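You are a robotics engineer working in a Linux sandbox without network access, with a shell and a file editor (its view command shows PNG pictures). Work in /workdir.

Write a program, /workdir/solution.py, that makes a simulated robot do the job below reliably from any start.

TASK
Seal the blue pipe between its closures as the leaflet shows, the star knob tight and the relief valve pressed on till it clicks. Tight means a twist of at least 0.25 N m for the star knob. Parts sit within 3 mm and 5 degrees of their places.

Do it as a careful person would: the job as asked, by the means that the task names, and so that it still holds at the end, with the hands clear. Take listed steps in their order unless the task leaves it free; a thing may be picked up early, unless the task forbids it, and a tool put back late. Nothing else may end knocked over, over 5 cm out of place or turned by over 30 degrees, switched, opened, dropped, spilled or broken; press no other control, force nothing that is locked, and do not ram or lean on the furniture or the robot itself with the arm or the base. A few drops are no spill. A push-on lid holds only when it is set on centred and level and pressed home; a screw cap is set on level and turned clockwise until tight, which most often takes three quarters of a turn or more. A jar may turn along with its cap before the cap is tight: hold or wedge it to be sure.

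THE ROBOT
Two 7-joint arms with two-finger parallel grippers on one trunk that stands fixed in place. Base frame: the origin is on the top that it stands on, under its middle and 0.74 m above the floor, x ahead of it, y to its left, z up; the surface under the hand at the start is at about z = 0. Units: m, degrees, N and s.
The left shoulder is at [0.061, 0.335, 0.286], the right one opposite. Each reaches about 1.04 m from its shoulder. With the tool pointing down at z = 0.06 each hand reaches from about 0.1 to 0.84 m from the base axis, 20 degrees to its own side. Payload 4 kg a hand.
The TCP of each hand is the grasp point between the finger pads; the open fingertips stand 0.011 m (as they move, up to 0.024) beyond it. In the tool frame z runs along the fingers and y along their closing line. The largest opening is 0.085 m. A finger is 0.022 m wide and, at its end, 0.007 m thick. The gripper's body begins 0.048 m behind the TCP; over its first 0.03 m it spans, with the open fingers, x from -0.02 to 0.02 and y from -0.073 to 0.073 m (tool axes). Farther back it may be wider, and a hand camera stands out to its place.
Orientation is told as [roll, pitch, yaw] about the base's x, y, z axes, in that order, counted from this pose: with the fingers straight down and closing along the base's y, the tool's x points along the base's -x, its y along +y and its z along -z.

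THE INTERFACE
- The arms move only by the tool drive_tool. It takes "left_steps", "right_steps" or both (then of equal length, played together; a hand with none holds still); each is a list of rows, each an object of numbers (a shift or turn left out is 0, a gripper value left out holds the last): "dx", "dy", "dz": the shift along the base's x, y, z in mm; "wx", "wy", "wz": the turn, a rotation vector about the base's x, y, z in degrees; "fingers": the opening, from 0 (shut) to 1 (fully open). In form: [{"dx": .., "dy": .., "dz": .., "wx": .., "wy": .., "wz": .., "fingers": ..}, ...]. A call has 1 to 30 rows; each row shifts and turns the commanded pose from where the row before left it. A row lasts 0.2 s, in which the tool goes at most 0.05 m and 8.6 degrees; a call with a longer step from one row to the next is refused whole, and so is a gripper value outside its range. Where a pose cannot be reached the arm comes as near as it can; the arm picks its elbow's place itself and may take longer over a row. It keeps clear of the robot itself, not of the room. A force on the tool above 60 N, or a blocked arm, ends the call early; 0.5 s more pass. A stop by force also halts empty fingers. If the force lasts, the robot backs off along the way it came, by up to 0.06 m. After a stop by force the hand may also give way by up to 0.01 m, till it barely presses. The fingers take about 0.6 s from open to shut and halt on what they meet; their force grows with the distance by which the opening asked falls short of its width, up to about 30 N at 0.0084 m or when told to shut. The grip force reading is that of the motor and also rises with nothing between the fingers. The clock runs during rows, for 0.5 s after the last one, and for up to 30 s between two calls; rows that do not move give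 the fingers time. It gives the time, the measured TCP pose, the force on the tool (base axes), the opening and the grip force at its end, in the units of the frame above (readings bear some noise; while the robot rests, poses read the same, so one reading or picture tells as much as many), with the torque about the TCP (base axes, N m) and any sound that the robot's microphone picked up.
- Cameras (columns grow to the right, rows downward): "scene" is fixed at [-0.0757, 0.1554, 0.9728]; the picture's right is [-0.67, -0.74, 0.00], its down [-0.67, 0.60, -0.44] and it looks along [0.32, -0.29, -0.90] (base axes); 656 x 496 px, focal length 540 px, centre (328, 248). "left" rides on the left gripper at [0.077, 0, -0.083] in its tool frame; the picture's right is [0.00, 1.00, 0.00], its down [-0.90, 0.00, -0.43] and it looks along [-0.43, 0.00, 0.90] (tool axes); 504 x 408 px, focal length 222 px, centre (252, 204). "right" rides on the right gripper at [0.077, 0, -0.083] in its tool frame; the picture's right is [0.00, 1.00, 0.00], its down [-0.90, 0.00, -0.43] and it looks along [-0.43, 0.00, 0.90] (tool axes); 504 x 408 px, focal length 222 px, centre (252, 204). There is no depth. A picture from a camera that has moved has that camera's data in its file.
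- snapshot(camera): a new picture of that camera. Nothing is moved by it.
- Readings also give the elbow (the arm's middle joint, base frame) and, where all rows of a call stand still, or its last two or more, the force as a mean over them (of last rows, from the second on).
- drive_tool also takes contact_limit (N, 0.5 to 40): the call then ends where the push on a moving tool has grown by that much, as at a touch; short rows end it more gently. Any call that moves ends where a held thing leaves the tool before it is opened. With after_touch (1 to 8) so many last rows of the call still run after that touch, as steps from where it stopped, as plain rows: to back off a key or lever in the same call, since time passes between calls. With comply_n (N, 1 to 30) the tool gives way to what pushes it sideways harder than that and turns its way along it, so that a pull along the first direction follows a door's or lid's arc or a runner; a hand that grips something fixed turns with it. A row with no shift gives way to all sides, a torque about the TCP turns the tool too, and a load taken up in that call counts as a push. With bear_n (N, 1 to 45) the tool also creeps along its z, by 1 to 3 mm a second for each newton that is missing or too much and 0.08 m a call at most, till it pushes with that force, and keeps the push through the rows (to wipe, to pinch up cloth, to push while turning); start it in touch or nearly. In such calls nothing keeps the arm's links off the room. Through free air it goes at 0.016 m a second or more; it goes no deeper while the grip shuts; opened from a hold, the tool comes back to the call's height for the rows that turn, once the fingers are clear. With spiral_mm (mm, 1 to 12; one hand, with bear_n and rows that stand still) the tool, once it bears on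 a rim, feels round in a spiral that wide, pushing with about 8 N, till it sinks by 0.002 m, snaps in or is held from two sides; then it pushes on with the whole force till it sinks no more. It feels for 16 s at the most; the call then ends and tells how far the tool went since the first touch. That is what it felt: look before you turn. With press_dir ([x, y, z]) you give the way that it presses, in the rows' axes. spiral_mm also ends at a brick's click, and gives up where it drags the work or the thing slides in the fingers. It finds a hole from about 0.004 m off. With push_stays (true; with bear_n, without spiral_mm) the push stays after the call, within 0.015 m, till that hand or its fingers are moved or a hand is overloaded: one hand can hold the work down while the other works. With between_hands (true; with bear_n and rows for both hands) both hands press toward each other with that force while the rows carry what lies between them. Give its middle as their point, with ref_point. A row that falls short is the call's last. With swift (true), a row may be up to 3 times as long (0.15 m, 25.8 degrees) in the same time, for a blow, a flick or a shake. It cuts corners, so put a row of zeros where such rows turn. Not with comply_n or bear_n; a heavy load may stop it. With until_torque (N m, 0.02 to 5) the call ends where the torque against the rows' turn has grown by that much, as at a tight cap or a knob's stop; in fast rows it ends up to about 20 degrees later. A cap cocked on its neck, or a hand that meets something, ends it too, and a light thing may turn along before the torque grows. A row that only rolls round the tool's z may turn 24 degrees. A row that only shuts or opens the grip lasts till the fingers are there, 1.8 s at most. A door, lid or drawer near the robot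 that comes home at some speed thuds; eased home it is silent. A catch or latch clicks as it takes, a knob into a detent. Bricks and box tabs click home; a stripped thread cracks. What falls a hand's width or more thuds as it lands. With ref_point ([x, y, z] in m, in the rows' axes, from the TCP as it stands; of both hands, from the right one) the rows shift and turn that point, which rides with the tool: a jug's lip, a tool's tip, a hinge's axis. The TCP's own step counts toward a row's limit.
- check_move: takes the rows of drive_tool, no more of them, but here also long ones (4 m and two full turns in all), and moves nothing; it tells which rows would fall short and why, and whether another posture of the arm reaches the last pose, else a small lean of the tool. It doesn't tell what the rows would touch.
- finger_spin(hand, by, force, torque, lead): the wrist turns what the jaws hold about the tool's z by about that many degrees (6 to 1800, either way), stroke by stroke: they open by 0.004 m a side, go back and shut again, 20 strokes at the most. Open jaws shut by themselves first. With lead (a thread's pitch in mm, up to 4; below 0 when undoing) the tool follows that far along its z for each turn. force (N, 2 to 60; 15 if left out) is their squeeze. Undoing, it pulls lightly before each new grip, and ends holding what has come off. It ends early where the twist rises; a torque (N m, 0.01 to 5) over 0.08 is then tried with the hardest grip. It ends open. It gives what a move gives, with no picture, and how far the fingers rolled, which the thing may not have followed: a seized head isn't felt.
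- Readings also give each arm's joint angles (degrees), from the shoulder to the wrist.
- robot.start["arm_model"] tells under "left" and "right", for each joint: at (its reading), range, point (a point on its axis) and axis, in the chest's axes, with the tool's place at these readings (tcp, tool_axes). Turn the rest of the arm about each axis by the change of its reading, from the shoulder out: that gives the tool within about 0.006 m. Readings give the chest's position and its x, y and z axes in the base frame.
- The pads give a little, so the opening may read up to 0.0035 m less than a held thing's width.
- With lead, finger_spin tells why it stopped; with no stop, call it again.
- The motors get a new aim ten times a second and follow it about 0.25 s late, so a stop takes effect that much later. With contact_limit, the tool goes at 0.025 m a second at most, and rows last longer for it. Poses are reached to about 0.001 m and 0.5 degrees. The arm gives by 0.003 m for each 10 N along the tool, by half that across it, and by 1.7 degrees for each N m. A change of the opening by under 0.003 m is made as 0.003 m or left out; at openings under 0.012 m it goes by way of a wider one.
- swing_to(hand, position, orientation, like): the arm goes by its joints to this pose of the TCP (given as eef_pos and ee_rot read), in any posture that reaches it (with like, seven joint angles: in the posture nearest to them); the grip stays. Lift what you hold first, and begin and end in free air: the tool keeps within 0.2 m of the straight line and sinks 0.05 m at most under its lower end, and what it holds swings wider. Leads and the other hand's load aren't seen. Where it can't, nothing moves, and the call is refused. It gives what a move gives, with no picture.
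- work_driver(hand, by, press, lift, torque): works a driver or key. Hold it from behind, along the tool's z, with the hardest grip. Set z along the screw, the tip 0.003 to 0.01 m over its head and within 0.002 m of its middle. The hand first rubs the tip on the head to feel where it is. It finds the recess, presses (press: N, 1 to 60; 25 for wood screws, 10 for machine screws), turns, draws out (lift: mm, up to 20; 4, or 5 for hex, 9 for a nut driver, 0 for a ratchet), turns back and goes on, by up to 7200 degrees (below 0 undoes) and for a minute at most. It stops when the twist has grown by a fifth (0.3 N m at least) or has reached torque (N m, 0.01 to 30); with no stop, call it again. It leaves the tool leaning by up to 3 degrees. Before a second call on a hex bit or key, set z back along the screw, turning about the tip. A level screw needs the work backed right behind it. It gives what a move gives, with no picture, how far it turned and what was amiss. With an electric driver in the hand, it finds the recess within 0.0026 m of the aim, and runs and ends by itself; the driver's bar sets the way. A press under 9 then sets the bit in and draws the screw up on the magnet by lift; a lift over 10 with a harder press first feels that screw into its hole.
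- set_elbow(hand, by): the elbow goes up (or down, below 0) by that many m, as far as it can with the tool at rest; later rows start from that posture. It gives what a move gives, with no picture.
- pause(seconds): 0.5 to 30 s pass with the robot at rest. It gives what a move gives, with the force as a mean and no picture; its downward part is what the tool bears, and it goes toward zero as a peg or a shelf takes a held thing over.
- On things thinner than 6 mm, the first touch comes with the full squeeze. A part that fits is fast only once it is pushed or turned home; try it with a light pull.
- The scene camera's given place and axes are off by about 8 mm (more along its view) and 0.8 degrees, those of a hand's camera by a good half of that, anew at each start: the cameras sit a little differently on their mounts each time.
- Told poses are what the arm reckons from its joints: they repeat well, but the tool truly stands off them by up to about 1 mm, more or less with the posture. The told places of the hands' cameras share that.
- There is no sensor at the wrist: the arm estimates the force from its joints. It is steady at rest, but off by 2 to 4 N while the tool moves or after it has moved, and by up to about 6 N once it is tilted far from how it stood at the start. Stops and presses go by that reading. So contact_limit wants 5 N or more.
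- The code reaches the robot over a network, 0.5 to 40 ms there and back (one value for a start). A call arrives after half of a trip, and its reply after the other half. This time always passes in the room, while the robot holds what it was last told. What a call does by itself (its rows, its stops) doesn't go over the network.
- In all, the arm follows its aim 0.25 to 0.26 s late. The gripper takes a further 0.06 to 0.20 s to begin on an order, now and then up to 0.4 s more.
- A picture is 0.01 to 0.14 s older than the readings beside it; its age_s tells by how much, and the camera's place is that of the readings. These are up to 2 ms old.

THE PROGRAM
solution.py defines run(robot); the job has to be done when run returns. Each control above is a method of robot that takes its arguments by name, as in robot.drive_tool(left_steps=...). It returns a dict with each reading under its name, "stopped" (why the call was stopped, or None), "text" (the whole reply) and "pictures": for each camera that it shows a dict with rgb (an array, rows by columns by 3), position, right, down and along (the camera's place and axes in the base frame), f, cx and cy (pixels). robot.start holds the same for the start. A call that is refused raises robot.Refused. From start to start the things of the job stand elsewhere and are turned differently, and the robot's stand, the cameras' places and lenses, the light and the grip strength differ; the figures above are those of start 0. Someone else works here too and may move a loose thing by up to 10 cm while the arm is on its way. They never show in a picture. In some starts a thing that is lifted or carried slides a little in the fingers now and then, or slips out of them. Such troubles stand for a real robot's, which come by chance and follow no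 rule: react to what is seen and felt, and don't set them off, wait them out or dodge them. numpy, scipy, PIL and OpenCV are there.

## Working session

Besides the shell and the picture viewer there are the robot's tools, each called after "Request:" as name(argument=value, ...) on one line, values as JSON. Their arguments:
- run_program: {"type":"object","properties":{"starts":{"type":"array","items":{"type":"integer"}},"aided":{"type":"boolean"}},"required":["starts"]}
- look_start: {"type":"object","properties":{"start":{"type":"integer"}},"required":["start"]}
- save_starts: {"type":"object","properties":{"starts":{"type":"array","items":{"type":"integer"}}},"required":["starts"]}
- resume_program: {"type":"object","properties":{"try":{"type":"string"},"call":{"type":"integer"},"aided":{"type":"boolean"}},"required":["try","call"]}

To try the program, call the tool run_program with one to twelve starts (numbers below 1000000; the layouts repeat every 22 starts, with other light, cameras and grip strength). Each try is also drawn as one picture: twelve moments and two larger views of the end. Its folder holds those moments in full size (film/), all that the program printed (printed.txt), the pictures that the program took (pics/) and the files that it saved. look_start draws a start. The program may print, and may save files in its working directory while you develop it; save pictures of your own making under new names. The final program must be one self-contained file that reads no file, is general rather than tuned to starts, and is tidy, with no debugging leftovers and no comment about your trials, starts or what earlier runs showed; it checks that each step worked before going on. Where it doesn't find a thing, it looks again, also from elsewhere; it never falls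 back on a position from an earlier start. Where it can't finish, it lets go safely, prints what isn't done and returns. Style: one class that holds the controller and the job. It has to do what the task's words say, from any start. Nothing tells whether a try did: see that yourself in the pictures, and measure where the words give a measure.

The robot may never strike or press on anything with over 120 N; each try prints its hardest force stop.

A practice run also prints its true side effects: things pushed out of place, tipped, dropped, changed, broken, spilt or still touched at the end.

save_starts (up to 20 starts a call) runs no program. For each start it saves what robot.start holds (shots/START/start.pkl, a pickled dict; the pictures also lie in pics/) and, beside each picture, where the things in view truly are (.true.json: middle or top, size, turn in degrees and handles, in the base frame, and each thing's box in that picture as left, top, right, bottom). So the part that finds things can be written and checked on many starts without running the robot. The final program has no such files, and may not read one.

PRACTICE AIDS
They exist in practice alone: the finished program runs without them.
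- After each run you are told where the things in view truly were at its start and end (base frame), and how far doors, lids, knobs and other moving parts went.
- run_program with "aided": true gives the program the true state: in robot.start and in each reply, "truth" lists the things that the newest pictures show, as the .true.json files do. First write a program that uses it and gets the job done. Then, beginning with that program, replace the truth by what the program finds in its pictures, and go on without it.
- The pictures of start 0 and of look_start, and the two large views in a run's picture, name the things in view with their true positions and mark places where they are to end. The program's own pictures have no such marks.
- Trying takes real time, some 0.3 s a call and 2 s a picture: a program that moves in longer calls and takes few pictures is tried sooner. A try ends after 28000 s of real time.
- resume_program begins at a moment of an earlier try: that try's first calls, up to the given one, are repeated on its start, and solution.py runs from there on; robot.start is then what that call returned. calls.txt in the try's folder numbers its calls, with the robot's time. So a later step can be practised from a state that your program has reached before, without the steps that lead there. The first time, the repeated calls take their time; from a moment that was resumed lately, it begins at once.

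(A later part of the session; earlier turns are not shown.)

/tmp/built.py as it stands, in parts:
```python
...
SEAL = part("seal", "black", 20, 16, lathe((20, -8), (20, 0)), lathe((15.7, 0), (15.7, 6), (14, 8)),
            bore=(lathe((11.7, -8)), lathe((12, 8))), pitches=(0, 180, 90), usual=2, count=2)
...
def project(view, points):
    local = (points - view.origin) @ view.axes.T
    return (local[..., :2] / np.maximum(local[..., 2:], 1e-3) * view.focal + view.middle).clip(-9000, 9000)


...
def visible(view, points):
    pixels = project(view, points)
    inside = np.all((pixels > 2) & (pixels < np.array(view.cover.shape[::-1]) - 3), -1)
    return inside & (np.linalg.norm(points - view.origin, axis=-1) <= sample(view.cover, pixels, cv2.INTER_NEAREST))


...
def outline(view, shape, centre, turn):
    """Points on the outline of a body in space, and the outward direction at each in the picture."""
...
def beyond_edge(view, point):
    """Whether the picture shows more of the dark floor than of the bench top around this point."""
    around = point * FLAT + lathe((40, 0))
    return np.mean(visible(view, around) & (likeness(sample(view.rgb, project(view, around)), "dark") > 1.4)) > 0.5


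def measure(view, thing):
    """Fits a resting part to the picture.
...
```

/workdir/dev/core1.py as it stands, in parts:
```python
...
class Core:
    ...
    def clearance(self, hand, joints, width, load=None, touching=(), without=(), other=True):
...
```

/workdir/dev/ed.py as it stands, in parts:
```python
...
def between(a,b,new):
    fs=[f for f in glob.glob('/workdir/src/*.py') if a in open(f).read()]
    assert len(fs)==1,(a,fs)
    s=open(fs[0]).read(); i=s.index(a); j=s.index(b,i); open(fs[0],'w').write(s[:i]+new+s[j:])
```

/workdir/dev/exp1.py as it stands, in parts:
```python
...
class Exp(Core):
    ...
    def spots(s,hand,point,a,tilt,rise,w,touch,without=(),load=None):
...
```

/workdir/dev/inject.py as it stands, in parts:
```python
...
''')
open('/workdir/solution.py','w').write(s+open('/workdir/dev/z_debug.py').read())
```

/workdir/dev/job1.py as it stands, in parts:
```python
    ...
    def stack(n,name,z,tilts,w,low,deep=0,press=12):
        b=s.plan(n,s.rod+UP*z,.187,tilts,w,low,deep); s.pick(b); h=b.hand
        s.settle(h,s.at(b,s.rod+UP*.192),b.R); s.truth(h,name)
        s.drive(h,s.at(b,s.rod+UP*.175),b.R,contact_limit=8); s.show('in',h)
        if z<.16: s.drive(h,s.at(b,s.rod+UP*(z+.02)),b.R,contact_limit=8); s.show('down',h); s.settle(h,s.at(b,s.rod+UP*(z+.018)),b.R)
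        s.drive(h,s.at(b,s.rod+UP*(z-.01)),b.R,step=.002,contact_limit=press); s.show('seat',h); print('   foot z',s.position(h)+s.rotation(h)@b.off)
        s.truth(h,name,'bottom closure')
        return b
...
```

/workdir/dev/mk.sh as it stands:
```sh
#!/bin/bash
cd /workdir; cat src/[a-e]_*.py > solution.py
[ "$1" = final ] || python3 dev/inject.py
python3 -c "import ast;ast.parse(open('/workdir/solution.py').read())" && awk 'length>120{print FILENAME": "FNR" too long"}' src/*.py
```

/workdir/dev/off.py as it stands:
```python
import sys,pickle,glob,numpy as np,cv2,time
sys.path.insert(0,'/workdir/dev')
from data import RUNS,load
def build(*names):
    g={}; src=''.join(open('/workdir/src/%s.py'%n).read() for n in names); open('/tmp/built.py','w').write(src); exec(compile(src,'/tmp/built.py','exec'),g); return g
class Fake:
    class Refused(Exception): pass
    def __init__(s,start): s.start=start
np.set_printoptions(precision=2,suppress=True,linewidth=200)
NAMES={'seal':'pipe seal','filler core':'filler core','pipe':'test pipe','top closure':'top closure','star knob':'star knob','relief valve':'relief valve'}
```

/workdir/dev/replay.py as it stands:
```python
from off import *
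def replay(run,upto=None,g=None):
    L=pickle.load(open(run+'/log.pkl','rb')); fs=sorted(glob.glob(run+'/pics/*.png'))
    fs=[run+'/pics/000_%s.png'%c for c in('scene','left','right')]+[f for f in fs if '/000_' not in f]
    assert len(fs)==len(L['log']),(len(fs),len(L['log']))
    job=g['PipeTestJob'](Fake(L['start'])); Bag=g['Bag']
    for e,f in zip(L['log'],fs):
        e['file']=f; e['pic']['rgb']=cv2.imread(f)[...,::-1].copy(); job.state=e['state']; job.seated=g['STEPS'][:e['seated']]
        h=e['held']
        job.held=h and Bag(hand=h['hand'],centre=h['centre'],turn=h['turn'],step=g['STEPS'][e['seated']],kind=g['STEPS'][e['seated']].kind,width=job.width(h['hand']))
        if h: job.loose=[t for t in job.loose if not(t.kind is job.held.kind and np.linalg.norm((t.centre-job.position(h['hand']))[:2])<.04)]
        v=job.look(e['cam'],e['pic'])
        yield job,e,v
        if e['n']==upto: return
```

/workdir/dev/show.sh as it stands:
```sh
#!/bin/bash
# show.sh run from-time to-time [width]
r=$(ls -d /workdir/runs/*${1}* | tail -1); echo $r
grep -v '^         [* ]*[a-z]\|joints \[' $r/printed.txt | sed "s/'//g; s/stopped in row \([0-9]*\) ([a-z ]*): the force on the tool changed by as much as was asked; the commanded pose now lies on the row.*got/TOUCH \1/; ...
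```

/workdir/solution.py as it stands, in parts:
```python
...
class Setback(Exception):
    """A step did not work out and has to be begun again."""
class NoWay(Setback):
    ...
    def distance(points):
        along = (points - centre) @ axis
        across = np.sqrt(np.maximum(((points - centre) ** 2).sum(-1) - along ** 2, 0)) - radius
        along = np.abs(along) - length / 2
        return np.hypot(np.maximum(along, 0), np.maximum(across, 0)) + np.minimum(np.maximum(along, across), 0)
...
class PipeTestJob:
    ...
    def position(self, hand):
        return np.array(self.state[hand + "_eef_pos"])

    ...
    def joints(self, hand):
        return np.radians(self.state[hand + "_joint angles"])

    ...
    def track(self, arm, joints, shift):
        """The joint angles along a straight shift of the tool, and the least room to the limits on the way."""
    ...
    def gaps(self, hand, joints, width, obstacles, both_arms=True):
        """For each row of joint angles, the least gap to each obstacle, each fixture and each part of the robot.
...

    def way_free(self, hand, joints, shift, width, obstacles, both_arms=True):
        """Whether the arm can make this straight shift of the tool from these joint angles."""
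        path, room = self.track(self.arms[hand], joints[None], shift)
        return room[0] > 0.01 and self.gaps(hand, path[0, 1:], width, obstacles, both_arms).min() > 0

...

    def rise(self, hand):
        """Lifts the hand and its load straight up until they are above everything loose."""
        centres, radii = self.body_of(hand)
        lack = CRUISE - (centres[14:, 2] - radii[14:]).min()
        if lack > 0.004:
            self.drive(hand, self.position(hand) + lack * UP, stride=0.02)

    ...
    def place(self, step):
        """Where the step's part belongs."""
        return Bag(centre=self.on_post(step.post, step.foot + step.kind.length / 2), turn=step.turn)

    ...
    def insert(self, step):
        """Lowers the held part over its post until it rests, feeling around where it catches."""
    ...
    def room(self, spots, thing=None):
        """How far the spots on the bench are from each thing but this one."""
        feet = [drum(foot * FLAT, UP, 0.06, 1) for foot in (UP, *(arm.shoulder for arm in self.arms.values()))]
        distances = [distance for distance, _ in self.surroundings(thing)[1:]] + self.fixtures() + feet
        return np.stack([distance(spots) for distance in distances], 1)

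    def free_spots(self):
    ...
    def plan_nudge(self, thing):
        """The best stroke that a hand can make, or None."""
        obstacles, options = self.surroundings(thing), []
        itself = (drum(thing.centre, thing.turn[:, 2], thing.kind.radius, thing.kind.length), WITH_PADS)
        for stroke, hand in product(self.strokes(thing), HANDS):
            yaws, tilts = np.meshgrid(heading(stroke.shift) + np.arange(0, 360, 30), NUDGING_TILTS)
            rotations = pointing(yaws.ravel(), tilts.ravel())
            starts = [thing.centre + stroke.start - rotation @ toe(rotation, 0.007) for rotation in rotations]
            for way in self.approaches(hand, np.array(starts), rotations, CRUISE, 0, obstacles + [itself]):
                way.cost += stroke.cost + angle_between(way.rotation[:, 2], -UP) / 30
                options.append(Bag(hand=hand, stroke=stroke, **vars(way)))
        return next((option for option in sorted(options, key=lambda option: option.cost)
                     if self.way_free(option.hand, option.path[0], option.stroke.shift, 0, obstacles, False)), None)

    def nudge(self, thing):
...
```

Request:
run_program(starts=[1,2,5,12], aided=true)

```text
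start 1: the program ran to its end; ended at 567 s after 330 calls; force stops 0; side effects: none; picture: runs/040_start1/film.png
truly, at the start (base frame, m): bottom closure middle [0.179, 0.08, 0.094], turned 104.0 degrees; pipe seal middle [0.166, 0.234, 0.008], turned -52.0 degrees; filler core middle [0.267, 0.328, 0.065], turned -75.0 degrees; test pipe middle [0.185, 0.314, 0.06], turned -52.0 degrees; pipe seal middle [0.204, -0.081, 0.008], turned -112.0 degrees; top closure middle [0.126, -0.164, 0.01], turned -18.0 degrees; star knob middle [0.332, -0.086, 0.012], turned -75.0 degrees; leaflet middle [0.51, 0.09, 0.133], turned -99.0 degrees; reagent bottle middle [0.59, -0.34, 0.078], turned -105.0 degrees; core peg middle [0.267, 0.328, 0.016], turned -75.0 degrees
truly, at the end (base frame, m): bottom closure middle [0.179, 0.08, 0.094], turned 104.0 degrees; pipe seal middle [0.185, 0.059, 0.028], turned -24.0 degrees; test pipe middle [0.185, 0.059, 0.088], turned -38.0 degrees; top closure middle [0.185, 0.058, 0.162], turned -73.0 degrees; star knob middle [0.185, 0.058, 0.191], turned -78.0 degrees; relief valve middle [0.165, 0.136, 0.048], turned 170.0 degrees; leaflet middle [0.51, 0.09, 0.133], turned -99.0 degrees; core peg middle [0.267, 0.328, 0.016], turned -75.0 degrees; reagent bottle middle [0.59, -0.34, 0.078], turned -105.0 degrees; retain box middle [0.59, -0.52, 0.038], turned -93.0 degrees
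142.7  98.7] [0.0, -55.4, -150.0] F [0.2, 0.7, -3.6] w 0.0 28.6 
    552.7 l drive 1x{'dx': 0.47, 'dy': 0.36, 'dz': -2.0}  -> [177.3 143.3  96.3] [0.0, -55.4, -149.9] F [-0.8, 1.6, -3.4] w 0.0 28.7 
    553.4 l drive 1x{'dx': -0.74, 'dy': -0.22, 'dz': -2.0}  -> [176.2 143.   96. ] [0.0, -55.5, -150.0] F [-1.1, 0.7, -0.7] w 0.0 29.0 
    554.1 l drive 1x{'dx': 0.4, 'dy': 0.08, 'dz': -2.0}  -> [176.1 143.5  95.8] [0.1, -55.7, -150.1] F [-1.4, 0.6, 5.5] w 0.0 28.8 
    554.9 l drive 1x{'dx': 0.56, 'dy': -0.37, 'dz': -2.0}  -> [175.9 142.4  95.5] [0.0, -55.9, -150.1] F [-0.8, 1.3, 9.3] w 0.0 25.0 
    555.6 l drive 1x{'dx': 0.85, 'dy': 0.74, 'dz': -2.0}  -> [177.1 143.1  94.5] [0.1, -56.0, -150.1] F [-1.0, 2.4, 14.0] w 0.0 26.1 
    556.3 l drive 1x{'dx': -0.33, 'dy': 0.09, 'dz': -2.0}  -> [178.  143.3  90.7] [0.1, -55.4, -150.1] F [-0.7, 1.5, 8.8] w 0.0 25.5 ['heard: snap']
    557.0 l drive 1x{'dx': -1.44, 'dy': -0.22, 'dz': -2.0}  -> [177.9 143.4  90.6] [0.3, -55.4, -150.2] F [2.5, 2.8, 14.8] w 0.0 26.0 
    557.7 l drive 1x{'dx': -1.37, 'dy': -0.27, 'dz': -2.0}  -> [177.7 143.3  90.6] [0.5, -55.4, -150.4] F [5.7, 3.9, 20.8] w 0.0 26.0 
    558.8 l drive 3x{'dx': 0.52, 'dy': -0.17, 'dz': 6.67}  -> [176.  142.5 103.5] [0.0, -54.9, -150.0] F [-0.5, 1.6, -3.2] w 0.0 29.0 
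    559.5 l drive 1x{'dx': 0.49, 'dy': 0.54, 'dz': 22.22, 'wx': -0.15, 'wy': 0.26, 'wz': 0.1}  -> [176.6 143.5 124.7] [0.4, -55.3, -150.3] F [-1.6, 1.2, -4.6] w 0.0 29.0 
    560.2 l drive 1x{'dx': -0.11, 'dy': -0.46, 'dz': 1.02, 'wx': 0.25, 'wy': 0.03, 'wz': 0.07}  -> [176.7 141.9 126. ] [-0.1, -55.0, -149.4] F [-1.2, 1.8, -3.4] w 0.0 28.9 
    560.9 l drive 1x{'dx': -0.21, 'dy': 1.14, 'dz': -0.28, 'wx': -0.15, 'wy': 0.14, 'wz': -0.42}  -> [177.  143.5 126. ] [-0.2, -55.4, -150.2] F [-0.6, 1.4, -3.5] w 0.0 29.2 
      joints [  9.7  40.2  -0.4 126.5 -34.8  65.9  -9.7]
    562.2 l drive 1x{'fingers': 1.0}  -> [177.  143.5 125.9] [-0.2, -55.4, -150.2] F [-0.5, 1.5, -3.6] w 84.8 0.0 
   LOOK 88 left 0.0s plate q0.56 s0.77 u2.2 [178.6  79.2] yaw104.0 e[-0.4 -0.8 -0.5]
         peg[266. 327.] p0 q0.77 l0.15 u1.8
      SEAT relief valve foot 28.0 (rest 33.5, home 28.0) q0.74 s1.00 [ 0.5 -0.3] tilt 0  e[ 0.4 -0.   0. ]
    564.4 l drive 8x{'dz': 17.79}  -> [176.9 143.8 268.4] [-0.2, -55.2, -150.2] F [-2.0, 0.4, -3.1] w 84.8 0.1 
    566.7 l swing_to dev1 -> [362.9 248.3 370. ] [-0.1, 0.0, -170.2] F [-0.2, 0.1, -1.1] w 84.8 0.0 
The pipe is sealed, the star knob is tight and the relief valve is on.

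start 2: the program ran to its end; ended at 525 s after 300 calls; force stops 0; side effects: none; picture: runs/040_start2/film.png
truly, at the start (base frame, m): bottom closure middle [0.209, 0.013, 0.094], turned -110.0 degrees; pipe seal middle [0.029, 0.245, 0.008], turned 88.0 degrees; filler core middle [0.053, 0.139, 0.065], turned -82.0 degrees; test pipe middle [0.163, 0.208, 0.06], turned 48.0 degrees; pipe seal middle [0.079, -0.102, 0.008], turned -110.0 degrees; top closure middle [-0.008, -0.205, 0.01], turned -102.0 degrees; star knob middle [0.242, -0.171, 0.012], turned -91.0 degrees; relief valve middle [0.147, -0.269, 0.02], turned -102.0 degrees; leaflet middle [0.416, -0.059, 0.133], turned -97.0 degrees; reagent bottle middle [0.54, -0.39, 0.078], turned -105.0 degrees; retain box middle [0.54, -0.57, 0.038], turned -93.0 degrees
truly, at the end (base frame, m): bottom closure middle [0.209, 0.013, 0.094], turned -110.0 degrees; pipe seal middle [0.216, 0.034, 0.028], turned -81.0 degrees; test pipe middle [0.216, 0.033, 0.088], turned 81.0 degrees; pipe seal middle [0.216, 0.033, 0.148], turned -112.0 degrees; top closure middle [0.216, 0.033, 0.162], turned 44.0 degrees; star knob middle [0.216, 0.034, 0.191], turned -65.0 degrees; relief valve middle [0.189, -0.042, 0.048], turned 42.0 degrees; reagent bottle middle [0.54, -0.39, 0.078], turned -105.0 degrees; core peg middle [0.053, 0.139, 0.016], turned -82.0 degrees; leaflet middle [0.416, -0.059, 0.133], turned -97.0 degrees; retain box middle [0.54, -0.57, 0.038], turned -93.0 degrees
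  37.7  -3.6 103.9  32.2  60.2  36.6]
    510.4 l drive 1x{'dx': -0.14, 'dy': -0.91, 'dz': -2.0}  -> [186.8 -44.3 103.7] [0.2, -30.3, 30.1] F [-1.5, 0.8, 0.4] w 0.0 22.8 
    511.1 l drive 1x{'dx': -0.1, 'dy': 1.01, 'dz': -2.0}  -> [186.5 -43.3 102.1] [0.1, -30.3, 30.1] F [-1.7, 0.9, 0.5] w 0.0 22.6 
    511.9 l drive 1x{'dx': 0.18, 'dy': 0.04, 'dz': -2.0}  -> [186.4 -43.4  99.9] [0.1, -30.3, 30.1] F [-1.9, 0.9, 0.6] w 0.0 21.6 
    512.6 l drive 1x{'dx': 0.28, 'dy': 0.14, 'dz': -2.0}  -> [186.7 -43.3  99.8] [0.1, -30.3, 30.1] F [-2.2, 1.1, 4.9] w 0.0 18.2 
    513.3 l drive 1x{'dx': -0.02, 'dy': 0.04, 'dz': -2.0}  -> [186.7 -43.9  99.6] [0.0, -30.3, 30.2] F [-2.6, 1.0, 9.3] w 0.0 22.7 
    514.0 l drive 1x{'dx': -0.04, 'dy': 0.67, 'dz': -2.0}  -> [186.8 -43.4  99.3] [-0.1, -30.3, 30.2] F [-2.6, 1.2, 11.3] w 0.0 18.3 
    514.7 l drive 1x{'dx': -0.16, 'dy': 0.21, 'dz': -2.0}  -> [187.1 -43.1  98.4] [-0.1, -30.4, 30.3] F [-2.5, 1.1, 15.0] w 0.0 17.9 
    515.5 l drive 1x{'dx': -0.5, 'dy': -0.12, 'dz': -2.0}  -> [186.9 -43.4  97.9] [-0.2, -30.4, 30.3] F [-2.9, 1.1, 17.6] w 0.0 17.9 
    516.2 l drive 1x{'dx': -0.32, 'dy': 0.22, 'dz': -2.0}  -> [185.5 -43.4  94.1] [-0.2, -30.3, 30.2] F [-3.0, 1.1, 14.5] w 0.0 18.3 ['heard: snap']
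    516.9 l drive 1x{'dx': 1.12, 'dy': 0.25, 'dz': -2.0}  -> [185.6 -43.4  94.1] [-0.1, -30.3, 30.2] F [-4.8, 2.0, 18.2] w 0.0 18.2 
    517.6 l drive 1x{'dx': 1.04, 'dy': 0.21, 'dz': -2.0}  -> [185.7 -43.4  94.1] [-0.1, -30.2, 30.1] F [-7.2, 3.1, 23.2] w 0.0 17.6 
    518.8 l drive 3x{'dx': -0.45, 'dy': -0.59, 'dz': 7.33}  -> [187.4 -43.  105.9] [0.1, -30.3, 30.1] F [-1.8, 1.6, -0.4] w 0.0 23.5 
    519.6 l drive 1x{'dx': -0.74, 'dy': -0.31, 'dz': 23.35, 'wx': 0.12, 'wy': -0.04, 'wz': -0.05}  -> [186.2 -43.3 129.5] [0.6, -30.4, 29.7] F [-0.3, 1.7, 0.2] w 0.0 22.9 
      joints [ 87.7  35.5  -4.8 102.4  31.4  64.   38.6]
    521.1 l drive 1x{'fingers': 1.0}  -> [186.3 -43.2 129.2] [0.7, -30.5, 29.7] F [-0.4, 1.8, 0.3] w 84.9 0.0 
   LOOK 82 left 0.0s plate q0.63 s0.76 u2.0 [208.7  12.8] yaw-109.8 e[-0.3 -0.2 -0.5]
         peg[ 54. 139.] p0 q0.88 l0.15 u1.9
      SEAT relief valve foot 27.6 (rest 33.5, home 28.0) q0.58 s1.00 [-0.2  0.3] tilt 0  e[-0.3  0.3 -0.4]
    523.1 l drive 7x{'dz': 17.15}  -> [186.  -43.4 249.4] [0.6, -30.4, 29.7] F [-0.8, 2.1, 0.1] w 84.9 0.1 
    525.2 l swing_to dev5 -> [ 58.8  17.5 369.6] [0.1, 0.0, 41.7] F [0.7, 1.0, -0.1] w 84.9 0.2 
The pipe is sealed, the star knob is tight and the relief valve is on.

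start 5: the program ran to its end; ended at 571 s after 329 calls; force stops 0; side effects: none; picture: runs/040_start5/film.png
truly, at the start (base frame, m): bottom closure middle [0.172, 0.024, 0.094], turned -76.0 degrees; pipe seal middle [0.035, 0.15, 0.008], turned -109.0 degrees; filler core middle [0.221, 0.171, 0.065], turned -86.0 degrees; test pipe middle [0.158, 0.341, 0.06], turned -49.0 degrees; pipe seal middle [0.058, -0.095, 0.008], turned -60.0 degrees; top closure middle [0.011, -0.196, 0.01], turned 5.0 degrees; star knob middle [0.3, -0.117, 0.012], turned -115.0 degrees; relief valve middle [0.136, -0.115, 0.011], turned 151.0 degrees; leaflet middle [0.43, 0.18, 0.133], turned -102.0 degrees; reagent bottle middle [0.54, -0.39, 0.078], turned -105.0 degrees; core peg middle [0.221, 0.171, 0.016], turned -86.0 degrees
truly, at the end (base frame, m): bottom closure middle [0.172, 0.024, 0.094], turned -76.0 degrees; pipe seal middle [0.167, 0.046, 0.028], turned -42.0 degrees; test pipe middle [0.167, 0.046, 0.088], turned -37.0 degrees; top closure middle [0.166, 0.045, 0.162], turned 126.0 degrees; star knob middle [0.167, 0.046, 0.191], turned -129.0 degrees; relief valve middle [0.186, -0.032, 0.048], turned -152.0 degrees; leaflet middle [0.43, 0.18, 0.133], turned -102.0 degrees; reagent bottle middle [0.54, -0.39, 0.078], turned -105.0 degrees; core peg middle [0.22, 0.171, 0.016], turned -86.0 degrees
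81, 'dy': 0.55, 'dz': -2.0}  -> [197.6 -43.8  96.4] [-0.5, -65.0, 135.7] F [-0.3, -2.7, -0.3] w 0.0 28.7 
    554.8 r drive 1x{'dx': 0.71, 'dy': 0.27, 'dz': -2.0}  -> [198.8 -42.8  94.3] [-0.6, -65.0, 135.8] F [-1.0, -3.9, -0.3] w 0.0 28.3 
    555.6 r drive 1x{'dx': -0.5, 'dy': -0.74, 'dz': -2.0}  -> [198.4 -43.7  93.9] [-0.7, -65.2, 135.9] F [-0.3, -4.1, 3.2] w 0.0 26.2 
    556.3 r drive 1x{'dx': -0.05, 'dy': 0.1, 'dz': -2.0}  -> [197.4 -43.   93.4] [-0.9, -65.6, 136.1] F [-0.1, -3.1, 8.2] w 0.0 25.8 
    557.0 r drive 1x{'dx': 1.03, 'dy': -0.71, 'dz': -2.0}  -> [198.1 -43.7  93. ] [-1.0, -65.7, 136.2] F [0.1, -2.4, 11.4] w 0.0 25.9 
    557.8 r drive 1x{'dx': 0.35, 'dy': -0.05, 'dz': -2.0}  -> [198.1 -44.1  92.2] [-1.1, -65.9, 136.3] F [1.2, -2.9, 15.6] w 0.0 25.5 
    558.5 r drive 1x{'dx': 0.39, 'dy': 0.3, 'dz': -2.0}  -> [198.4 -43.2  91.5] [-1.0, -66.1, 136.2] F [1.1, -2.1, 18.1] w 0.0 25.6 
    559.3 r drive 1x{'dx': 0.15, 'dy': -0.64, 'dz': -2.0}  -> [199.  -44.   87.8] [-1.1, -65.8, 136.4] F [1.0, -0.3, 12.6] w 0.0 25.7 ['heard: snap']
    560.0 r drive 1x{'dx': -0.51, 'dy': 0.24, 'dz': -2.0}  -> [199.1 -44.   87.7] [-0.9, -66.1, 136.2] F [1.6, -3.2, 18.4] w 0.0 25.4 
    560.8 r drive 1x{'dx': -0.52, 'dy': 0.19, 'dz': -2.0}  -> [199.1 -44.1  87.6] [-1.2, -66.2, 136.4] F [3.6, -3.7, 23.4] w 0.0 25.7 
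    561.9 r drive 3x{'dx': -0.22, 'dy': 0.3, 'dz': 7.33}  -> [197.7 -43.  100.3] [-0.6, -65.0, 135.7] F [0.5, -2.3, -1.8] w 0.0 29.2 
    562.6 r drive 1x{'dx': 0.63, 'dy': -0.62, 'dz': 22.74, 'wx': 0.17, 'wy': 0.11, 'wz': 0.01}  -> [198.7 -44.2 123.1] [0.3, -65.2, 134.8] F [0.0, -2.1, -1.0] w 0.0 29.0 
    563.4 r drive 1x{'dx': -0.37, 'dy': 0.58, 'dz': -0.06, 'wx': 0.3, 'wy': -0.3, 'wz': 0.09}  -> [198.6 -43.1 123.2] [-1.4, -65.3, 136.4] F [1.5, -4.1, 0.3] w 0.0 29.3 
      joints [ 13.5  48.5  -1.3 125.5 -56.9  67.7  -5.5]
    564.7 r drive 1x{'fingers': 1.0}  -> [198.7 -43.1 123.2] [-1.4, -65.3, 136.4] F [1.5, -3.9, 0.2] w 85.2 0.0 
   LOOK 92 right 0.0s plate q0.58 s0.83 u3.6 [168.9  25.2] yaw-75.6 e[-3.1  1.2 -0.5]
         *peg[220. 169.] p0 q0.81 l0.15 u1.5
      SEAT relief valve foot 28.3 (rest 33.5, home 28.0) q0.65 s1.00 [-1.1 -1. ] tilt 0  e[-0.9 -0.5  0.3]
    567.1 r drive 9x{'dz': 18.47}  -> [198.4 -43.7 289. ] [-1.3, -65.0, 136.3] F [-0.2, -0.6, -1.5] w 85.2 0.0 
    570.5 r swing_to dev1 -> [ 362.3 -247.3  370.2] [0.0, 0.0, 164.9] F [0.8, 0.1, -0.9] w 85.2 0.1 
The pipe is sealed, the star knob is tight and the relief valve is on.

start 12: the program ran to its end; ended at 571 s after 311 calls; force stops 0; side effects: none; picture: runs/040_start12/film.png
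truly, at the start (base frame, m): bottom closure middle [0.189, 0.069, 0.094], turned 90.0 degrees; pipe seal middle [0.014, 0.101, 0.008], turned -106.0 degrees; filler core middle [0.233, 0.279, 0.065], turned -76.0 degrees; test pipe middle [-0.037, 0.206, 0.06], turned -48.0 degrees; pipe seal middle [0.185, -0.053, 0.008], turned -97.0 degrees; top closure middle [0.042, -0.233, 0.01], turned -78.0 degrees; star knob middle [0.175, -0.165, 0.012], turned 61.0 degrees; relief valve middle [0.318, -0.186, 0.02], turned -118.0 degrees; leaflet middle [0.428, 0.105, 0.133], turned -79.0 degrees; core peg middle [0.233, 0.279, 0.016], turned -76.0 degrees; reagent bottle middle [0.54, -0.39, 0.078], turned -105.0 degrees
truly, at the end (base frame, m): bottom closure middle [0.189, 0.069, 0.094], turned 90.0 degrees; pipe seal middle [0.189, 0.047, 0.028], turned -150.0 degrees; test pipe middle [0.19, 0.046, 0.088], turned -51.0 degrees; top closure middle [0.189, 0.047, 0.162], turned -82.0 degrees; star knob middle [0.189, 0.047, 0.191], turned 78.0 degrees; relief valve middle [0.188, 0.127, 0.048], turned -129.0 degrees; leaflet middle [0.428, 0.105, 0.133], turned -79.0 degrees; core peg middle [0.233, 0.279, 0.016], turned -76.0 degrees

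    557.6 r drive 1x{'dx': -0.12, 'dy': 0.53, 'dz': -2.0}  -> [184.5 124.2 101.8] [-0.1, -14.9, -135.1] F [-1.6, 1.0, 0.1] w 0.0 30.6 
    558.3 r drive 1x{'dx': 0.38, 'dy': -0.77, 'dz': -2.0}  -> [184.9 123.3  99.7] [-0.1, -14.9, -135.1] F [-1.2, 1.8, 1.3] w 0.0 30.5 
    559.0 r drive 1x{'dx': -0.02, 'dy': 0.13, 'dz': -2.0}  -> [185.1 123.5  99.7] [-0.1, -14.8, -135.1] F [-1.0, 1.2, 4.6] w 0.0 28.6 
    559.7 r drive 1x{'dx': -0.25, 'dy': -0.1, 'dz': -2.0}  -> [185.7 124.2  99.7] [-0.1, -14.6, -135.1] F [-1.1, 1.5, 8.0] w 0.0 29.4 
    560.4 r drive 1x{'dx': -0.92, 'dy': -0.87, 'dz': -2.0}  -> [185.2 123.7  99.2] [-0.1, -14.5, -135.1] F [-0.6, 1.6, 10.7] w 0.0 29.2 
    561.1 r drive 1x{'dx': -0.45, 'dy': -0.4, 'dz': -2.0}  -> [184.9 123.6  98.8] [-0.2, -14.5, -135.1] F [-0.3, 1.6, 12.7] w 0.0 28.6 
    561.9 r drive 1x{'dx': -0.12, 'dy': -0.33, 'dz': -2.0}  -> [184.9 123.9  98.4] [-0.2, -14.3, -135.1] F [-0.4, 1.3, 16.3] w 0.0 29.1 
    562.6 r drive 1x{'dx': -0.18, 'dy': -0.69, 'dz': -2.0}  -> [184.8 123.6  97.7] [-0.3, -14.2, -135.1] F [-0.9, 1.5, 18.3] w 0.0 29.3 
    563.3 r drive 1x{'dx': -0.09, 'dy': -0.45, 'dz': -2.0}  -> [184.8 122.8  93.9] [-0.2, -14.3, -135.1] F [-0.6, -0.1, 14.7] w 0.0 28.7 ['heard: snap']
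    564.0 r drive 1x{'dx': -0.08, 'dy': 0.41, 'dz': -2.0}  -> [184.8 122.8  93.9] [-0.2, -14.4, -135.1] F [-1.0, -1.9, 18.8] w 0.0 29.1 
    564.7 r drive 1x{'dx': -0.05, 'dy': 0.44, 'dz': -2.0}  -> [184.8 122.9  93.9] [-0.2, -14.3, -135.1] F [-1.3, -3.1, 22.7] w 0.0 28.9 
    565.8 r drive 3x{'dx': 0.5, 'dy': 0.86, 'dz': 8.0}  -> [185.  123.7 105.7] [-0.1, -14.8, -135.1] F [-0.7, -0.1, -1.1] w 0.0 31.5 
    566.5 r drive 1x{'dx': -0.12, 'dy': -0.27, 'dz': 23.3, 'wx': -0.07, 'wy': 0.07}  -> [184.3 123.5 128.8] [0.0, -14.9, -135.1] F [-1.4, -1.7, -0.2] w 0.0 31.1 
      joints [ 68.7  41.5  -2.8  82.   -5.   70.  -23.9]
    567.8 r drive 1x{'fingers': 1.0}  -> [184.5 123.4 129. ] [0.0, -14.9, -135.1] F [-1.3, -2.1, -0.6] w 84.7 0.0 
   LOOK 81 right 0.0s plate q0.55 s0.75 u1.8 [190.8  68.5] yaw91.7 e[ 1.8 -0.5 -0.5]
         peg[231. 279.] p0 q0.94 l0.15 u1.9
      SEAT relief valve foot 28.5 (rest 33.5, home 28.0) q0.70 s1.00 [-0.4  0.7] tilt 0  e[0.7 0.2 0.5]
    569.6 r drive 6x{'dz': 19.94}  -> [184.8 123.3 248.1] [0.0, -14.9, -135.1] F [-0.2, 1.4, -1.0] w 84.7 0.0 
    571.0 r swing_to dev1 -> [288.8  66.6 371.2] [-0.1, 0.2, -145.7] F [-0.9, -0.4, -0.4] w 84.7 0.0 
The pipe is sealed, the star knob is tight and the relief valve is on.
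```

```bash
cd /workdir; grep -h "Setback\|STEP\|TRUTH" runs/040_start*/printed.txt | sed "s/'//g" | cut -c1-170 | grep -v "^STEP" | head -80
python3 - <<'E'
s=open('/workdir/dev/z_debug.py').read()
s=s.replace("_LOG=[]\n","_LOG=[]\nimport builtins as _b\n_F=open('debug.txt','w')\ndef print(*a):\n    _b.print(*a,file=_F,flush=True)\n    if str(a[0]).startswith(('Setback','Not done','The pipe','TEST')): _b.print(*a)\n",1)
open('/workdir/dev/z_debug.py','w').write(s)
E
sed -i 's/printed.txt/debug.txt/' dev/show.sh
```

```text
  TRUTH before [(pipe seal, [0.166, 0.234, 0.008], 0), (pipe seal, [0.204, -0.081, 0.008], 180)]
  TRUTH nudged [(pipe seal, [0.166, 0.234, 0.008], 0), (pipe seal, [0.151, -0.086, 0.008], 180)]
  TRUTH before [(filler core, [0.267, 0.328, 0.065], 0)]
Setback: no hand gets to the filler core
  TRUTH before [(test pipe, [0.185, 0.314, 0.06], 0)]
  TRUTH nudged [(test pipe, [0.19, 0.364, 0.06], 0)]
  TRUTH before [(pipe seal, [0.185, 0.059, 0.028], 0), (pipe seal, [0.151, -0.086, 0.008], 180)]
  TRUTH nudged [(pipe seal, [0.185, 0.059, 0.028], 0), (pipe seal, [0.102, -0.093, 0.008], 180)]
  TRUTH before [(top closure, [0.126, -0.164, 0.01], 0)]
  TRUTH nudged [(top closure, [0.074, -0.179, 0.01], 0)]
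Setback: the top closure slipped out of the hand
  TRUTH before [(star knob, [0.332, -0.086, 0.012], 0)]
  TRUTH nudged [(star knob, [0.319, -0.039, 0.012], 0)]
  TRUTH before []
  TRUTH nudged [(relief valve, [0.258, -0.185, 0.011], 90)]
  TRUTH before [(pipe seal, [0.014, 0.101, 0.008], 0), (pipe seal, [0.185, -0.053, 0.008], 180)]
  TRUTH nudged [(pipe seal, [0.014, 0.101, 0.008], 0), (pipe seal, [0.137, -0.06, 0.008], 180)]
  TRUTH before [(filler core, [0.233, 0.279, 0.065], 0)]
Setback: no hand gets to the filler core
  TRUTH before [(test pipe, [-0.037, 0.206, 0.06], 0)]
  TRUTH nudged [(test pipe, [-0.088, 0.198, 0.06], 0)]
  TRUTH before [(pipe seal, [0.189, 0.047, 0.028], 0), (pipe seal, [0.137, -0.06, 0.008], 180)]
  TRUTH nudged [(pipe seal, [0.189, 0.047, 0.028], 0), (pipe seal, [0.096, -0.088, 0.008], 180)]
  TRUTH before [(top closure, [0.042, -0.233, 0.01], 0)]
  TRUTH nudged [(top closure, [-0.011, -0.233, 0.01], 0)]
  TRUTH before [(star knob, [0.175, -0.165, 0.012], 0)]
  TRUTH nudged [(star knob, [0.126, -0.167, 0.012], 0)]
  TRUTH before [(relief valve, [0.318, -0.186, 0.02], 0)]
  TRUTH nudged [(relief valve, [0.271, -0.195, 0.02], 0)]
  TRUTH before [(pipe seal, [0.029, 0.245, 0.008], 0), (pipe seal, [0.079, -0.102, 0.008], 180)]
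  TRUTH nudged [(pipe seal, [0.029, 0.245, 0.008], 0), (pipe seal, [0.03, -0.11, 0.008], 180)]
  TRUTH before [(filler core, [0.053, 0.139, 0.065], 0)]
Setback: no hand gets to the filler core
  TRUTH before [(test pipe, [0.163, 0.208, 0.06], 0)]
Setback: something is in the way of the right hand
  TRUTH before [(pipe seal, [0.216, 0.034, 0.028], 0), (pipe seal, [0.03, -0.11, 0.008], 180)]
  TRUTH nudged [(pipe seal, [0.216, 0.034, 0.028], 0), (pipe seal, [-0.024, -0.108, 0.008], 180)]
  TRUTH before [(top closure, [-0.008, -0.205, 0.01], 0)]
  TRUTH nudged [(top closure, [-0.05, -0.238, 0.01], 0)]
  TRUTH before [(star knob, [0.242, -0.171, 0.012], 0)]
  TRUTH nudged [(star knob, [0.214, -0.21, 0.012], 0)]
  TRUTH before [(relief valve, [0.147, -0.269, 0.02], 0)]
  TRUTH nudged [(relief valve, [0.177, -0.307, 0.02], 0)]
  TRUTH before [(pipe seal, [0.035, 0.15, 0.008], 0), (pipe seal, [0.058, -0.095, 0.008], 180)]
Setback: something is in the way of the left hand
Setback: the seal is not to be seen
  TRUTH before [(filler core, [0.221, 0.171, 0.065], 0)]
Setback: no hand gets to the filler core
Setback: the filler core slipped out of the hand
  TRUTH before [(test pipe, [0.158, 0.341, 0.06], 0)]
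Setback: no hand gets to the pipe
  TRUTH before [(pipe seal, [0.167, 0.046, 0.028], 0), (pipe seal, [0.029, -0.093, 0.008], 180)]
  TRUTH nudged [(pipe seal, [0.167, 0.046, 0.028], 0), (pipe seal, [-0.015, -0.101, 0.008], 180)]
  TRUTH before [(top closure, [0.011, -0.196, 0.01], 0)]
  TRUTH nudged [(top closure, [-0.032, -0.227, 0.01], 0)]
  TRUTH before [(star knob, [0.3, -0.117, 0.012], 0)]
  TRUTH nudged [(star knob, [0.31, -0.164, 0.012], 0)]
  TRUTH before [(relief valve, [0.161, -0.123, 0.011], 90)]
  TRUTH nudged [(relief valve, [0.145, -0.139, 0.011], 89)]
```

```bash
cd /workdir; grep -B14 "Setback: something is in the way\|not to be seen" runs/040_start5/printed.txt runs/040_start2/printed.txt -h | sed "s/'//g" | cut -c1-260
```

```text
STEP lower seal 5.6
  TRUTH before [(pipe seal, [0.035, 0.15, 0.008], 0), (pipe seal, [0.058, -0.095, 0.008], 180)]
     15.4 r swing_to dev1 -> [ 273.8 -163.2  540.4] [18.6, -12.6, -71.9] F [1.9, 0.4, -1.7] w 85.2 0.0 
     17.6 r swing_to dev5 -> [ 429.2 -362.9  471.7] [6.8, -5.2, -91.7] F [-0.1, 0.0, -1.1] w 85.2 0.1 
     19.8 r swing_to dev0 -> [ 384.9 -653.2  372. ] [0.2, 0.0, -114.3] F [-0.8, 0.2, -1.8] w 85.2 0.1 
     21.1 l drive 1x{fingers: 0.0}  -> [427.1 168.9 340.1] [0.1, 0.1, -0.1] F [0.0, -0.1, 0.0] w 0.0 25.6 
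     25.9 l swing_to dev2 -> [302.7  -6.1 296. ] [1.3, -1.4, 43.1] F [1.0, 0.2, 0.6] w 0.0 26.0 
     30.7 l swing_to dev2 -> [ 94.2 -98.5 264.1] [0.0, -0.1, 86.3] F [-0.6, -0.5, 0.9] w 0.0 25.3 
   LOOK 3 left 0.4s plate q0.80 s0.60 u3.5 [171.3  24.3] yaw-76.0 e[-0.7  0.3 -0.5]
         *seal[ 57. -95.] p180 q0.93 l0.15 u1.6 e[-0.7 -0.4 -0. ] | pipe[158. 337.] p0 q0.92 l0.15 u3.1 | *knob[ 301. -119.] p0 q0.89 l0.15 u1.5 e[ 1.  -1.6 -0.5] | *valve[ 136. -115.] p89 q0.89 l0.15 u1.5 e[-0.4 -0.4  0.2] T90 | seal[ 36. 148.] p0 q0.90 l0.15
     32.7 l drive 5x{dx: -0.21, dy: 0.19, dz: -27.02, wx: -0.02, wz: 0.04}  -> [ 92.4 -97.5 128.7] [0.0, 0.1, 86.7] F [0.1, -0.7, 0.6] w 0.0 25.4 
   LOOK 4 left 0.4s plate q0.74 s0.33 u5.9 [171.6  23.8] yaw-76.1 e[-0.4 -0.2 -0.5]
         pipe[158. 337.] p0 q0.92 l0.15 u3.1 | *valve[ 135. -115.] p90 q0.90 l0.15 u1.1 e[-1.  -0.1  0.2] T90 | *seal[ 57. -95.] p180 q0.90 l0.15 u1.1 e[-0.9  0.  -0. ] | *knob[ 301. -119.] p0 q0.89 l0.15 u1.5 e[ 1.  -1.6 -0.5] | seal[ 36. 148.] p0 q0.90 l0.15
     37.7 l drive 4x{dx: 0.14, dy: 0.08, dz: -24.93, wx: 0.02, wz: -0.05} {contact_limit: 8} -> [ 93.4 -96.9  28.7] [0.0, 0.1, 86.3] F [-0.6, 0.8, 1.0] w 0.0 25.6 
Setback: something is in the way of the left hand
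--
     49.3 l swing_to dev11 -> [-70.9 184.2 303.3] [-3.8, -26.3, 14.6] F [0.6, -0.6, 1.0] w 85.2 0.1 
     50.7 l swing_to dev5 -> [ 25.4 147.  267.2] [0.2, -45.0, 0.2] F [-1.0, -0.3, 0.7] w 85.2 0.0 
   LOOK 5 left 0.5s plate q0.75 s0.87 u2.9 [171.5  24.3] yaw-76.0 e[-0.5  0.3 -0.5]
         *pipe[158. 337.] p0 q0.92 l0.15 u3.1 e[ 0.5 -3.6 -0. ] | valve[ 135. -115.] p90 q0.90 l0.15 u1.1 | seal[ 57. -95.] p180 q0.90 l0.15 u1.1 | *knob[ 301. -119.] p0 q0.89 l0.15 u1.5 e[ 1.  -1.6 -0.5] | seal[ 36. 148.] p0 q0.90 l0.15 u2.5 | *peg[220. 171.]
     52.6 l drive 4x{dx: 0.04, dy: 0.13, dz: -23.63, wx: -0.04, wz: -0.09}  -> [ 25.3 148.6 173. ] [0.1, -45.2, -0.3] F [-1.2, 0.0, 1.7] w 85.2 0.0 
   LOOK 6 left 0.8s plate q0.71 s0.74 u4.1 [171.7  24.5] yaw-76.3 e[-0.3  0.5 -0.5]
         *pipe[158. 337.] p0 q0.92 l0.15 u3.1 e[ 0.5 -3.6 -0. ] | valve[ 135. -115.] p90 q0.90 l0.15 u1.1 | seal[ 57. -95.] p180 q0.90 l0.15 u1.1 | *knob[ 301. -119.] p0 q0.89 l0.15 u1.5 e[ 1.  -1.6 -0.5] | *seal[ 36. 150.] p0 q0.87 l0.15 u1.2 e[ 0.7 -0.2 -0. 
     54.6 l drive 1x{fingers: 0.58}  -> [ 25.6 148.4 172.9] [0.1, -45.0, -0.3] F [-1.0, 0.3, 1.7] w 49.1 0.1 
     55.9 l drive 3x{dx: -0.21, dy: 0.45, dz: -26.75, wx: -0.02, wz: 0.08}  -> [ 24.8 149.6  93.1] [-0.4, -45.1, 0.3] F [0.0, 0.6, 1.3] w 49.1 0.2 
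   LOOK 7 left 0.5s plate q0.67 s0.74 u7.1 [172.4  24.3] yaw-76.1 e[ 0.4  0.3 -0.5]
         *pipe[158. 337.] p0 q0.92 l0.15 u3.1 e[ 0.5 -3.6 -0. ] | valve[ 135. -115.] p90 q0.90 l0.15 u1.1 | seal[ 57. -95.] p180 q0.90 l0.15 u1.1 | *knob[ 301. -119.] p0 q0.89 l0.15 u1.5 e[ 1.  -1.6 -0.5] | *seal[ 36. 150.] p0 q0.88 l0.15 u1.5 e[ 1.3 -0.1 -0. 
     59.3 l drive 3x{dx: 0.25, dy: 0.09, dz: -20.15, wx: 0.09, wy: 0.03, wz: -0.01} {contact_limit: 12} -> [ 25.3 149.9  32.3] [0.3, -45.0, -0.2] F [-0.7, -2.0, 0.7] w 49.1 0.1 
   LOOK 8 left 0.2s noplate [(0.31, 0.42)]
         pipe[158. 337.] p0 q0.92 l0.15 u3.1 | valve[ 135. -115.] p90 q0.90 l0.15 u1.1 | seal[ 57. -95.] p180 q0.90 l0.15 u1.1 | knob[ 301. -119.] p0 q0.89 l0.15 u1.5 | seal[ 36. 150.] p0 q0.88 l0.15 u1.5 | *peg[221. 171.] p0 q0.75 l0.15 u3.4 | closure[  10. -
Setback: the seal is not to be seen
--
    162.8 r drive 6x{dz: 19.27}  -> [218.4  31.9 260.1] [0.1, 15.1, -30.0] F [0.0, -1.3, -0.1] w 32.9 0.0 
STEP pipe 162.8
  TRUTH before [(test pipe, [0.163, 0.208, 0.06], 0)]
    168.8 r drive 1x{fingers: 0.0}  -> [218.   31.9 259.7] [0.0, 15.1, -30.0] F [0.0, -1.2, 0.0] w 0.0 22.5 
    170.5 r swing_to dev1 -> [166.8  89.9 259.9] [3.1, 16.5, -30.9] F [1.6, -0.3, 0.3] w 0.0 22.6 
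    171.8 r swing_to dev1 -> [155.9 126.9 257.2] [6.6, 18.1, -40.8] F [0.4, -0.7, -0.2] w 0.0 22.7 
    173.8 r swing_to dev1 -> [155.8 193.3 288.5] [13.6, 29.9, -61.8] F [-1.7, -0.2, -0.9] w 0.0 22.7 
    175.4 r swing_to dev4 -> [130.8 183.2 263.8] [-0.1, 35.3, -91.0] F [-1.9, -1.3, 0.1] w 0.0 22.6 
   LOOK 25 right 0.5s noplate [(0.0, 0.0)]
         *pipe[163. 209.] p0 q0.96 l0.15 u1.9 e[-0.1  1.1 -0. ] | knob[ 243. -171.] p0 q0.93 l0.15 u1.7 | closure[  -8. -205.] p0 q0.87 l0.15 u1.7 | valve[ 146. -267.] p0 q0.86 l0.15 u2.9 | seal[  29. -109.] p180 q0.85 l0.15 u2.0 | *peg[ 54. 139.] p0 q0.76 l0.
    177.5 r drive 5x{dx: 0.13, dy: 0.06, dz: -27.03, wx: -0.06, wy: -0.02, wz: 0.04}  -> [132.8 183.9 128.8] [0.3, 34.8, -90.5] F [-1.4, -0.6, -0.5] w 0.0 22.3 
   LOOK 26 right 0.3s noplate [(0.0, 0.0)]
         knob[ 243. -171.] p0 q0.93 l0.15 u1.7 | closure[  -8. -205.] p0 q0.87 l0.15 u1.7 | valve[ 146. -267.] p0 q0.86 l0.15 u2.9 | seal[  29. -109.] p180 q0.85 l0.15 u2.0 | *pipe[163. 209.] p0 q0.81 l0.15 u1.3 e[ 0.4  0.5 -0. ] | *peg[ 54. 139.] p0 q0.76 l0.
    182.3 r drive 4x{dx: -0.22, dy: -0.25, dz: -25.04, wx: 0.05, wy: 0.06, wz: -0.02} {contact_limit: 8} -> [131.  183.4  28.3] [-0.3, 35.0, -90.8] F [-1.6, -0.7, -0.4] w 0.0 22.9 
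Setback: something is in the way of the right hand
```

```bash
cd /workdir/dev; cat > v5.py <<'E'
from off import *
from replay import replay
g=build('a_head','b_robot','c_see','d_move','e_job'); globals().update({k:v for k,v in g.items() if k[0]!='_'})
for job,e,v in replay('../runs/040_start5',8,g): pass
old=[t for t in job.loose if t.kind is SEAL and t.centre[1]>0][0]; m=measure(v,old); print(m.credit,m.quality,m.shown,m.error,m.centre,old.centre,old.error,beyond_edge(v,m.centre),e['file'])
im=cv2.imread(e['file']); im=cv2.resize(im,None,fx=2,fy=2)
for sh in SEAL.bodies:
    p,n=outline(v,sh,m.centre,m.turn)
    for q,ok in zip(project(v,p),visible(v,p)): cv2.circle(im,tuple(np.int32(2*q+.5).tolist()),1,(0,255,0) if ok else (0,0,255),-1)
cv2.imwrite('/tmp/v5.png',im)
E
python3 v5.py
```

```text
0.0 0.0 1.0 0.012685755428974325 [0.04 0.15 0.01] [0.04 0.15 0.01] 0.001509534693172835 False ../runs/040_start5/pics/035_left.pngTraceback (most recent call last):
  File "/workdir/dev/v5.py", line 9, in <module>
    for q,ok in zip(project(v,p),visible(v,p)): cv2.circle(im,tuple(np.int32(2*q+.5).tolist()),1,(0,255,0) if ok else (0,0,255),-1)
                                 ~~~~~~~^^^^^
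  File "/tmp/built.py", line 375, in visible
    return inside & (np.linalg.norm(points - view.origin, axis=-1) <= sample(view.cover, pixels, cv2.INTER_NEAREST))
                                                                      ~~~~~~^^^^^^^^^^^^^^^^^^^^^^^^^^^^^^^^^^^^^^^
  File "/tmp/built.py", line 353, in sample
    flat = pixels.reshape(len(pixels), -1, 2).astype(np.float32)
           ~~~~~~~~~~~~~~^^^^^^^^^^^^^^^^^^^^
ValueError: cannot reshape array of size 0 into shape (0,newaxis,2)
```

View /tmp/v5.png

```text
The path /tmp/v5.png does not exist. Please provide a valid path.
```

```bash
cd /workdir/dev; sed -i 's/for sh in SEAL.bodies:/for sh in SEAL.bodies[:1]:/' v5.py; python3 v5.py
```

```text
0.0 0.0 1.0 0.012685755428974325 [0.04 0.15 0.01] [0.04 0.15 0.01] 0.001509534693172835 False ../runs/040_start5/pics/035_left.png
```

View /tmp/v5.png

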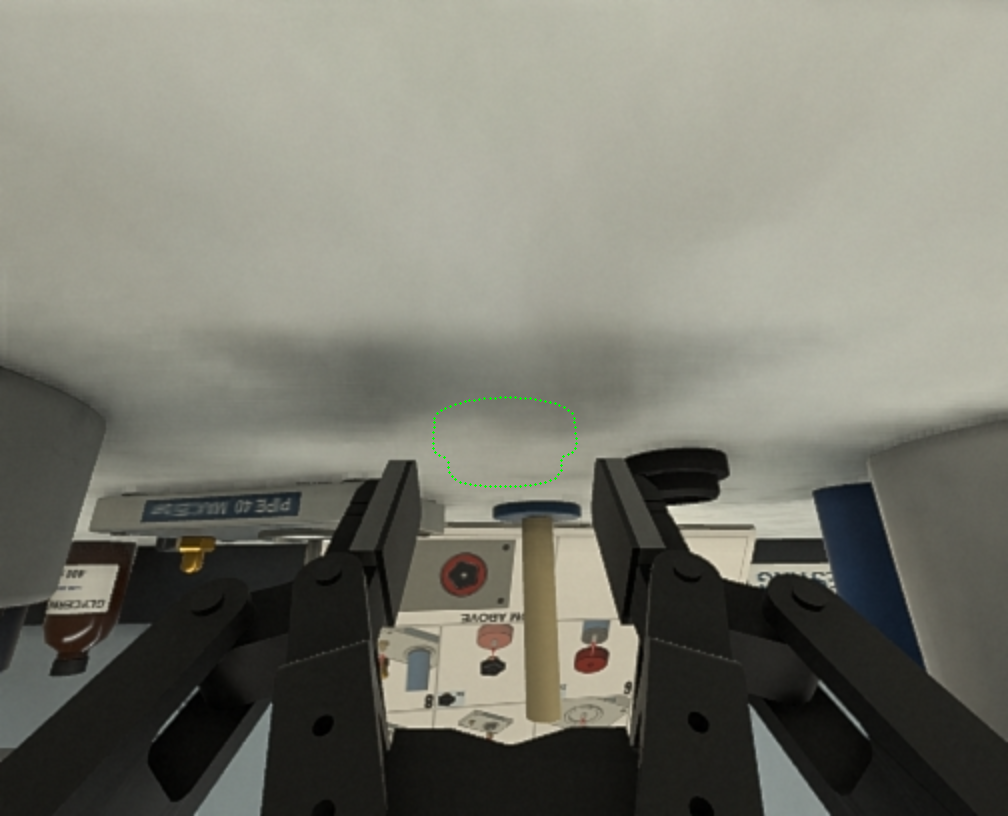

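```bash
cd /workdir; cat > /tmp/e2.py <<'E'
import sys
sys.path.insert(0,'/workdir/dev'); from ed import *
between('''    def way_free(self''','''    def rise(self''','''    def clearance(self, hand, joints, shift, width, obstacles, both_arms=True):
        """The least gap on a straight shift of the tool from these joint angles, or -1 if the arm cannot make it."""
        path, room = self.track(self.arms[hand], joints[None], shift)
        return self.gaps(hand, path[0, 1:], width, obstacles, both_arms).min() if room[0] > 0.01 else -1

    def check_way(self, hand, position, width, obstacles):
        """Makes sure that the arm can shift the tool straight to this place."""
        if self.clearance(hand, self.joints(hand), position - self.position(hand), width, obstacles) < 0:
            self.dead_ends[hand].append(self.joints(hand))
            raise Setback("something is in the way of the %s hand" % hand)

''')
sub('''        return next((option for option in sorted(options, key=lambda option: option.cost)
                     if self.way_free(option.hand, option.path[0], option.stroke.shift, 0, obstacles, False)), None)
''','''        return next((way for way in sorted(options, key=lambda way: way.cost)
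                     if self.clearance(way.hand, way.path[0], way.stroke.shift, 0, obstacles, False) > 0.003), None)
''')
sub('''        """How far the spots on the bench are from each thing but this one."""''','''        """How far the spots are from each thing but this one, and from where the bench may end behind the trunk."""''')
sub('''        return np.stack([distance(spots) for distance in distances], 1)
''','''        return np.stack([distance(spots) for distance in distances] + [spots[:, 0] + 0.03], 1)
''')
E
python3 /tmp/e2.py; dev/mk.sh; cat dev/z_lean.py >> solution.py; cd dev; python3 v2.py | cut -c1-200
```

```text
(73, 0) lower seal [array([ 82., -43.]), 'stuck']
(5, 15) upper seal [array([97.,  9.]), 'stuck']
(5, 42) star knob [array([ 316., -124.]), 'TAKE']
(12, 4) lower seal [array([65., 62.]), ('right', np.float64(5.2), 35, -60, '4.4s'), 'stuck']
(12, 29) top closure [array([109.,  16.]), 'stuck']
(12, 39) star knob [array([100.,  13.]), 'stuck']
(17, 36) star knob [array([69., 44.]), 'stuck']
(17, 42) star knob [array([150., 102.]), 'TAKE']
(17, 45) star knob [array([158., 134.]), 'TAKE']
(17, 46) star knob [array([97., 89.]), 'TAKE']
(2, 1) upper seal [array([ 66., 249.]), 'stuck']
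(2, 21) lower seal [array([ 79., -25.]), ('left', np.float64(8.0), 50, 80, '4.2s'), 'stuck']
(56, 0) upper seal [array([-16., 123.]), 'TAKE']
```

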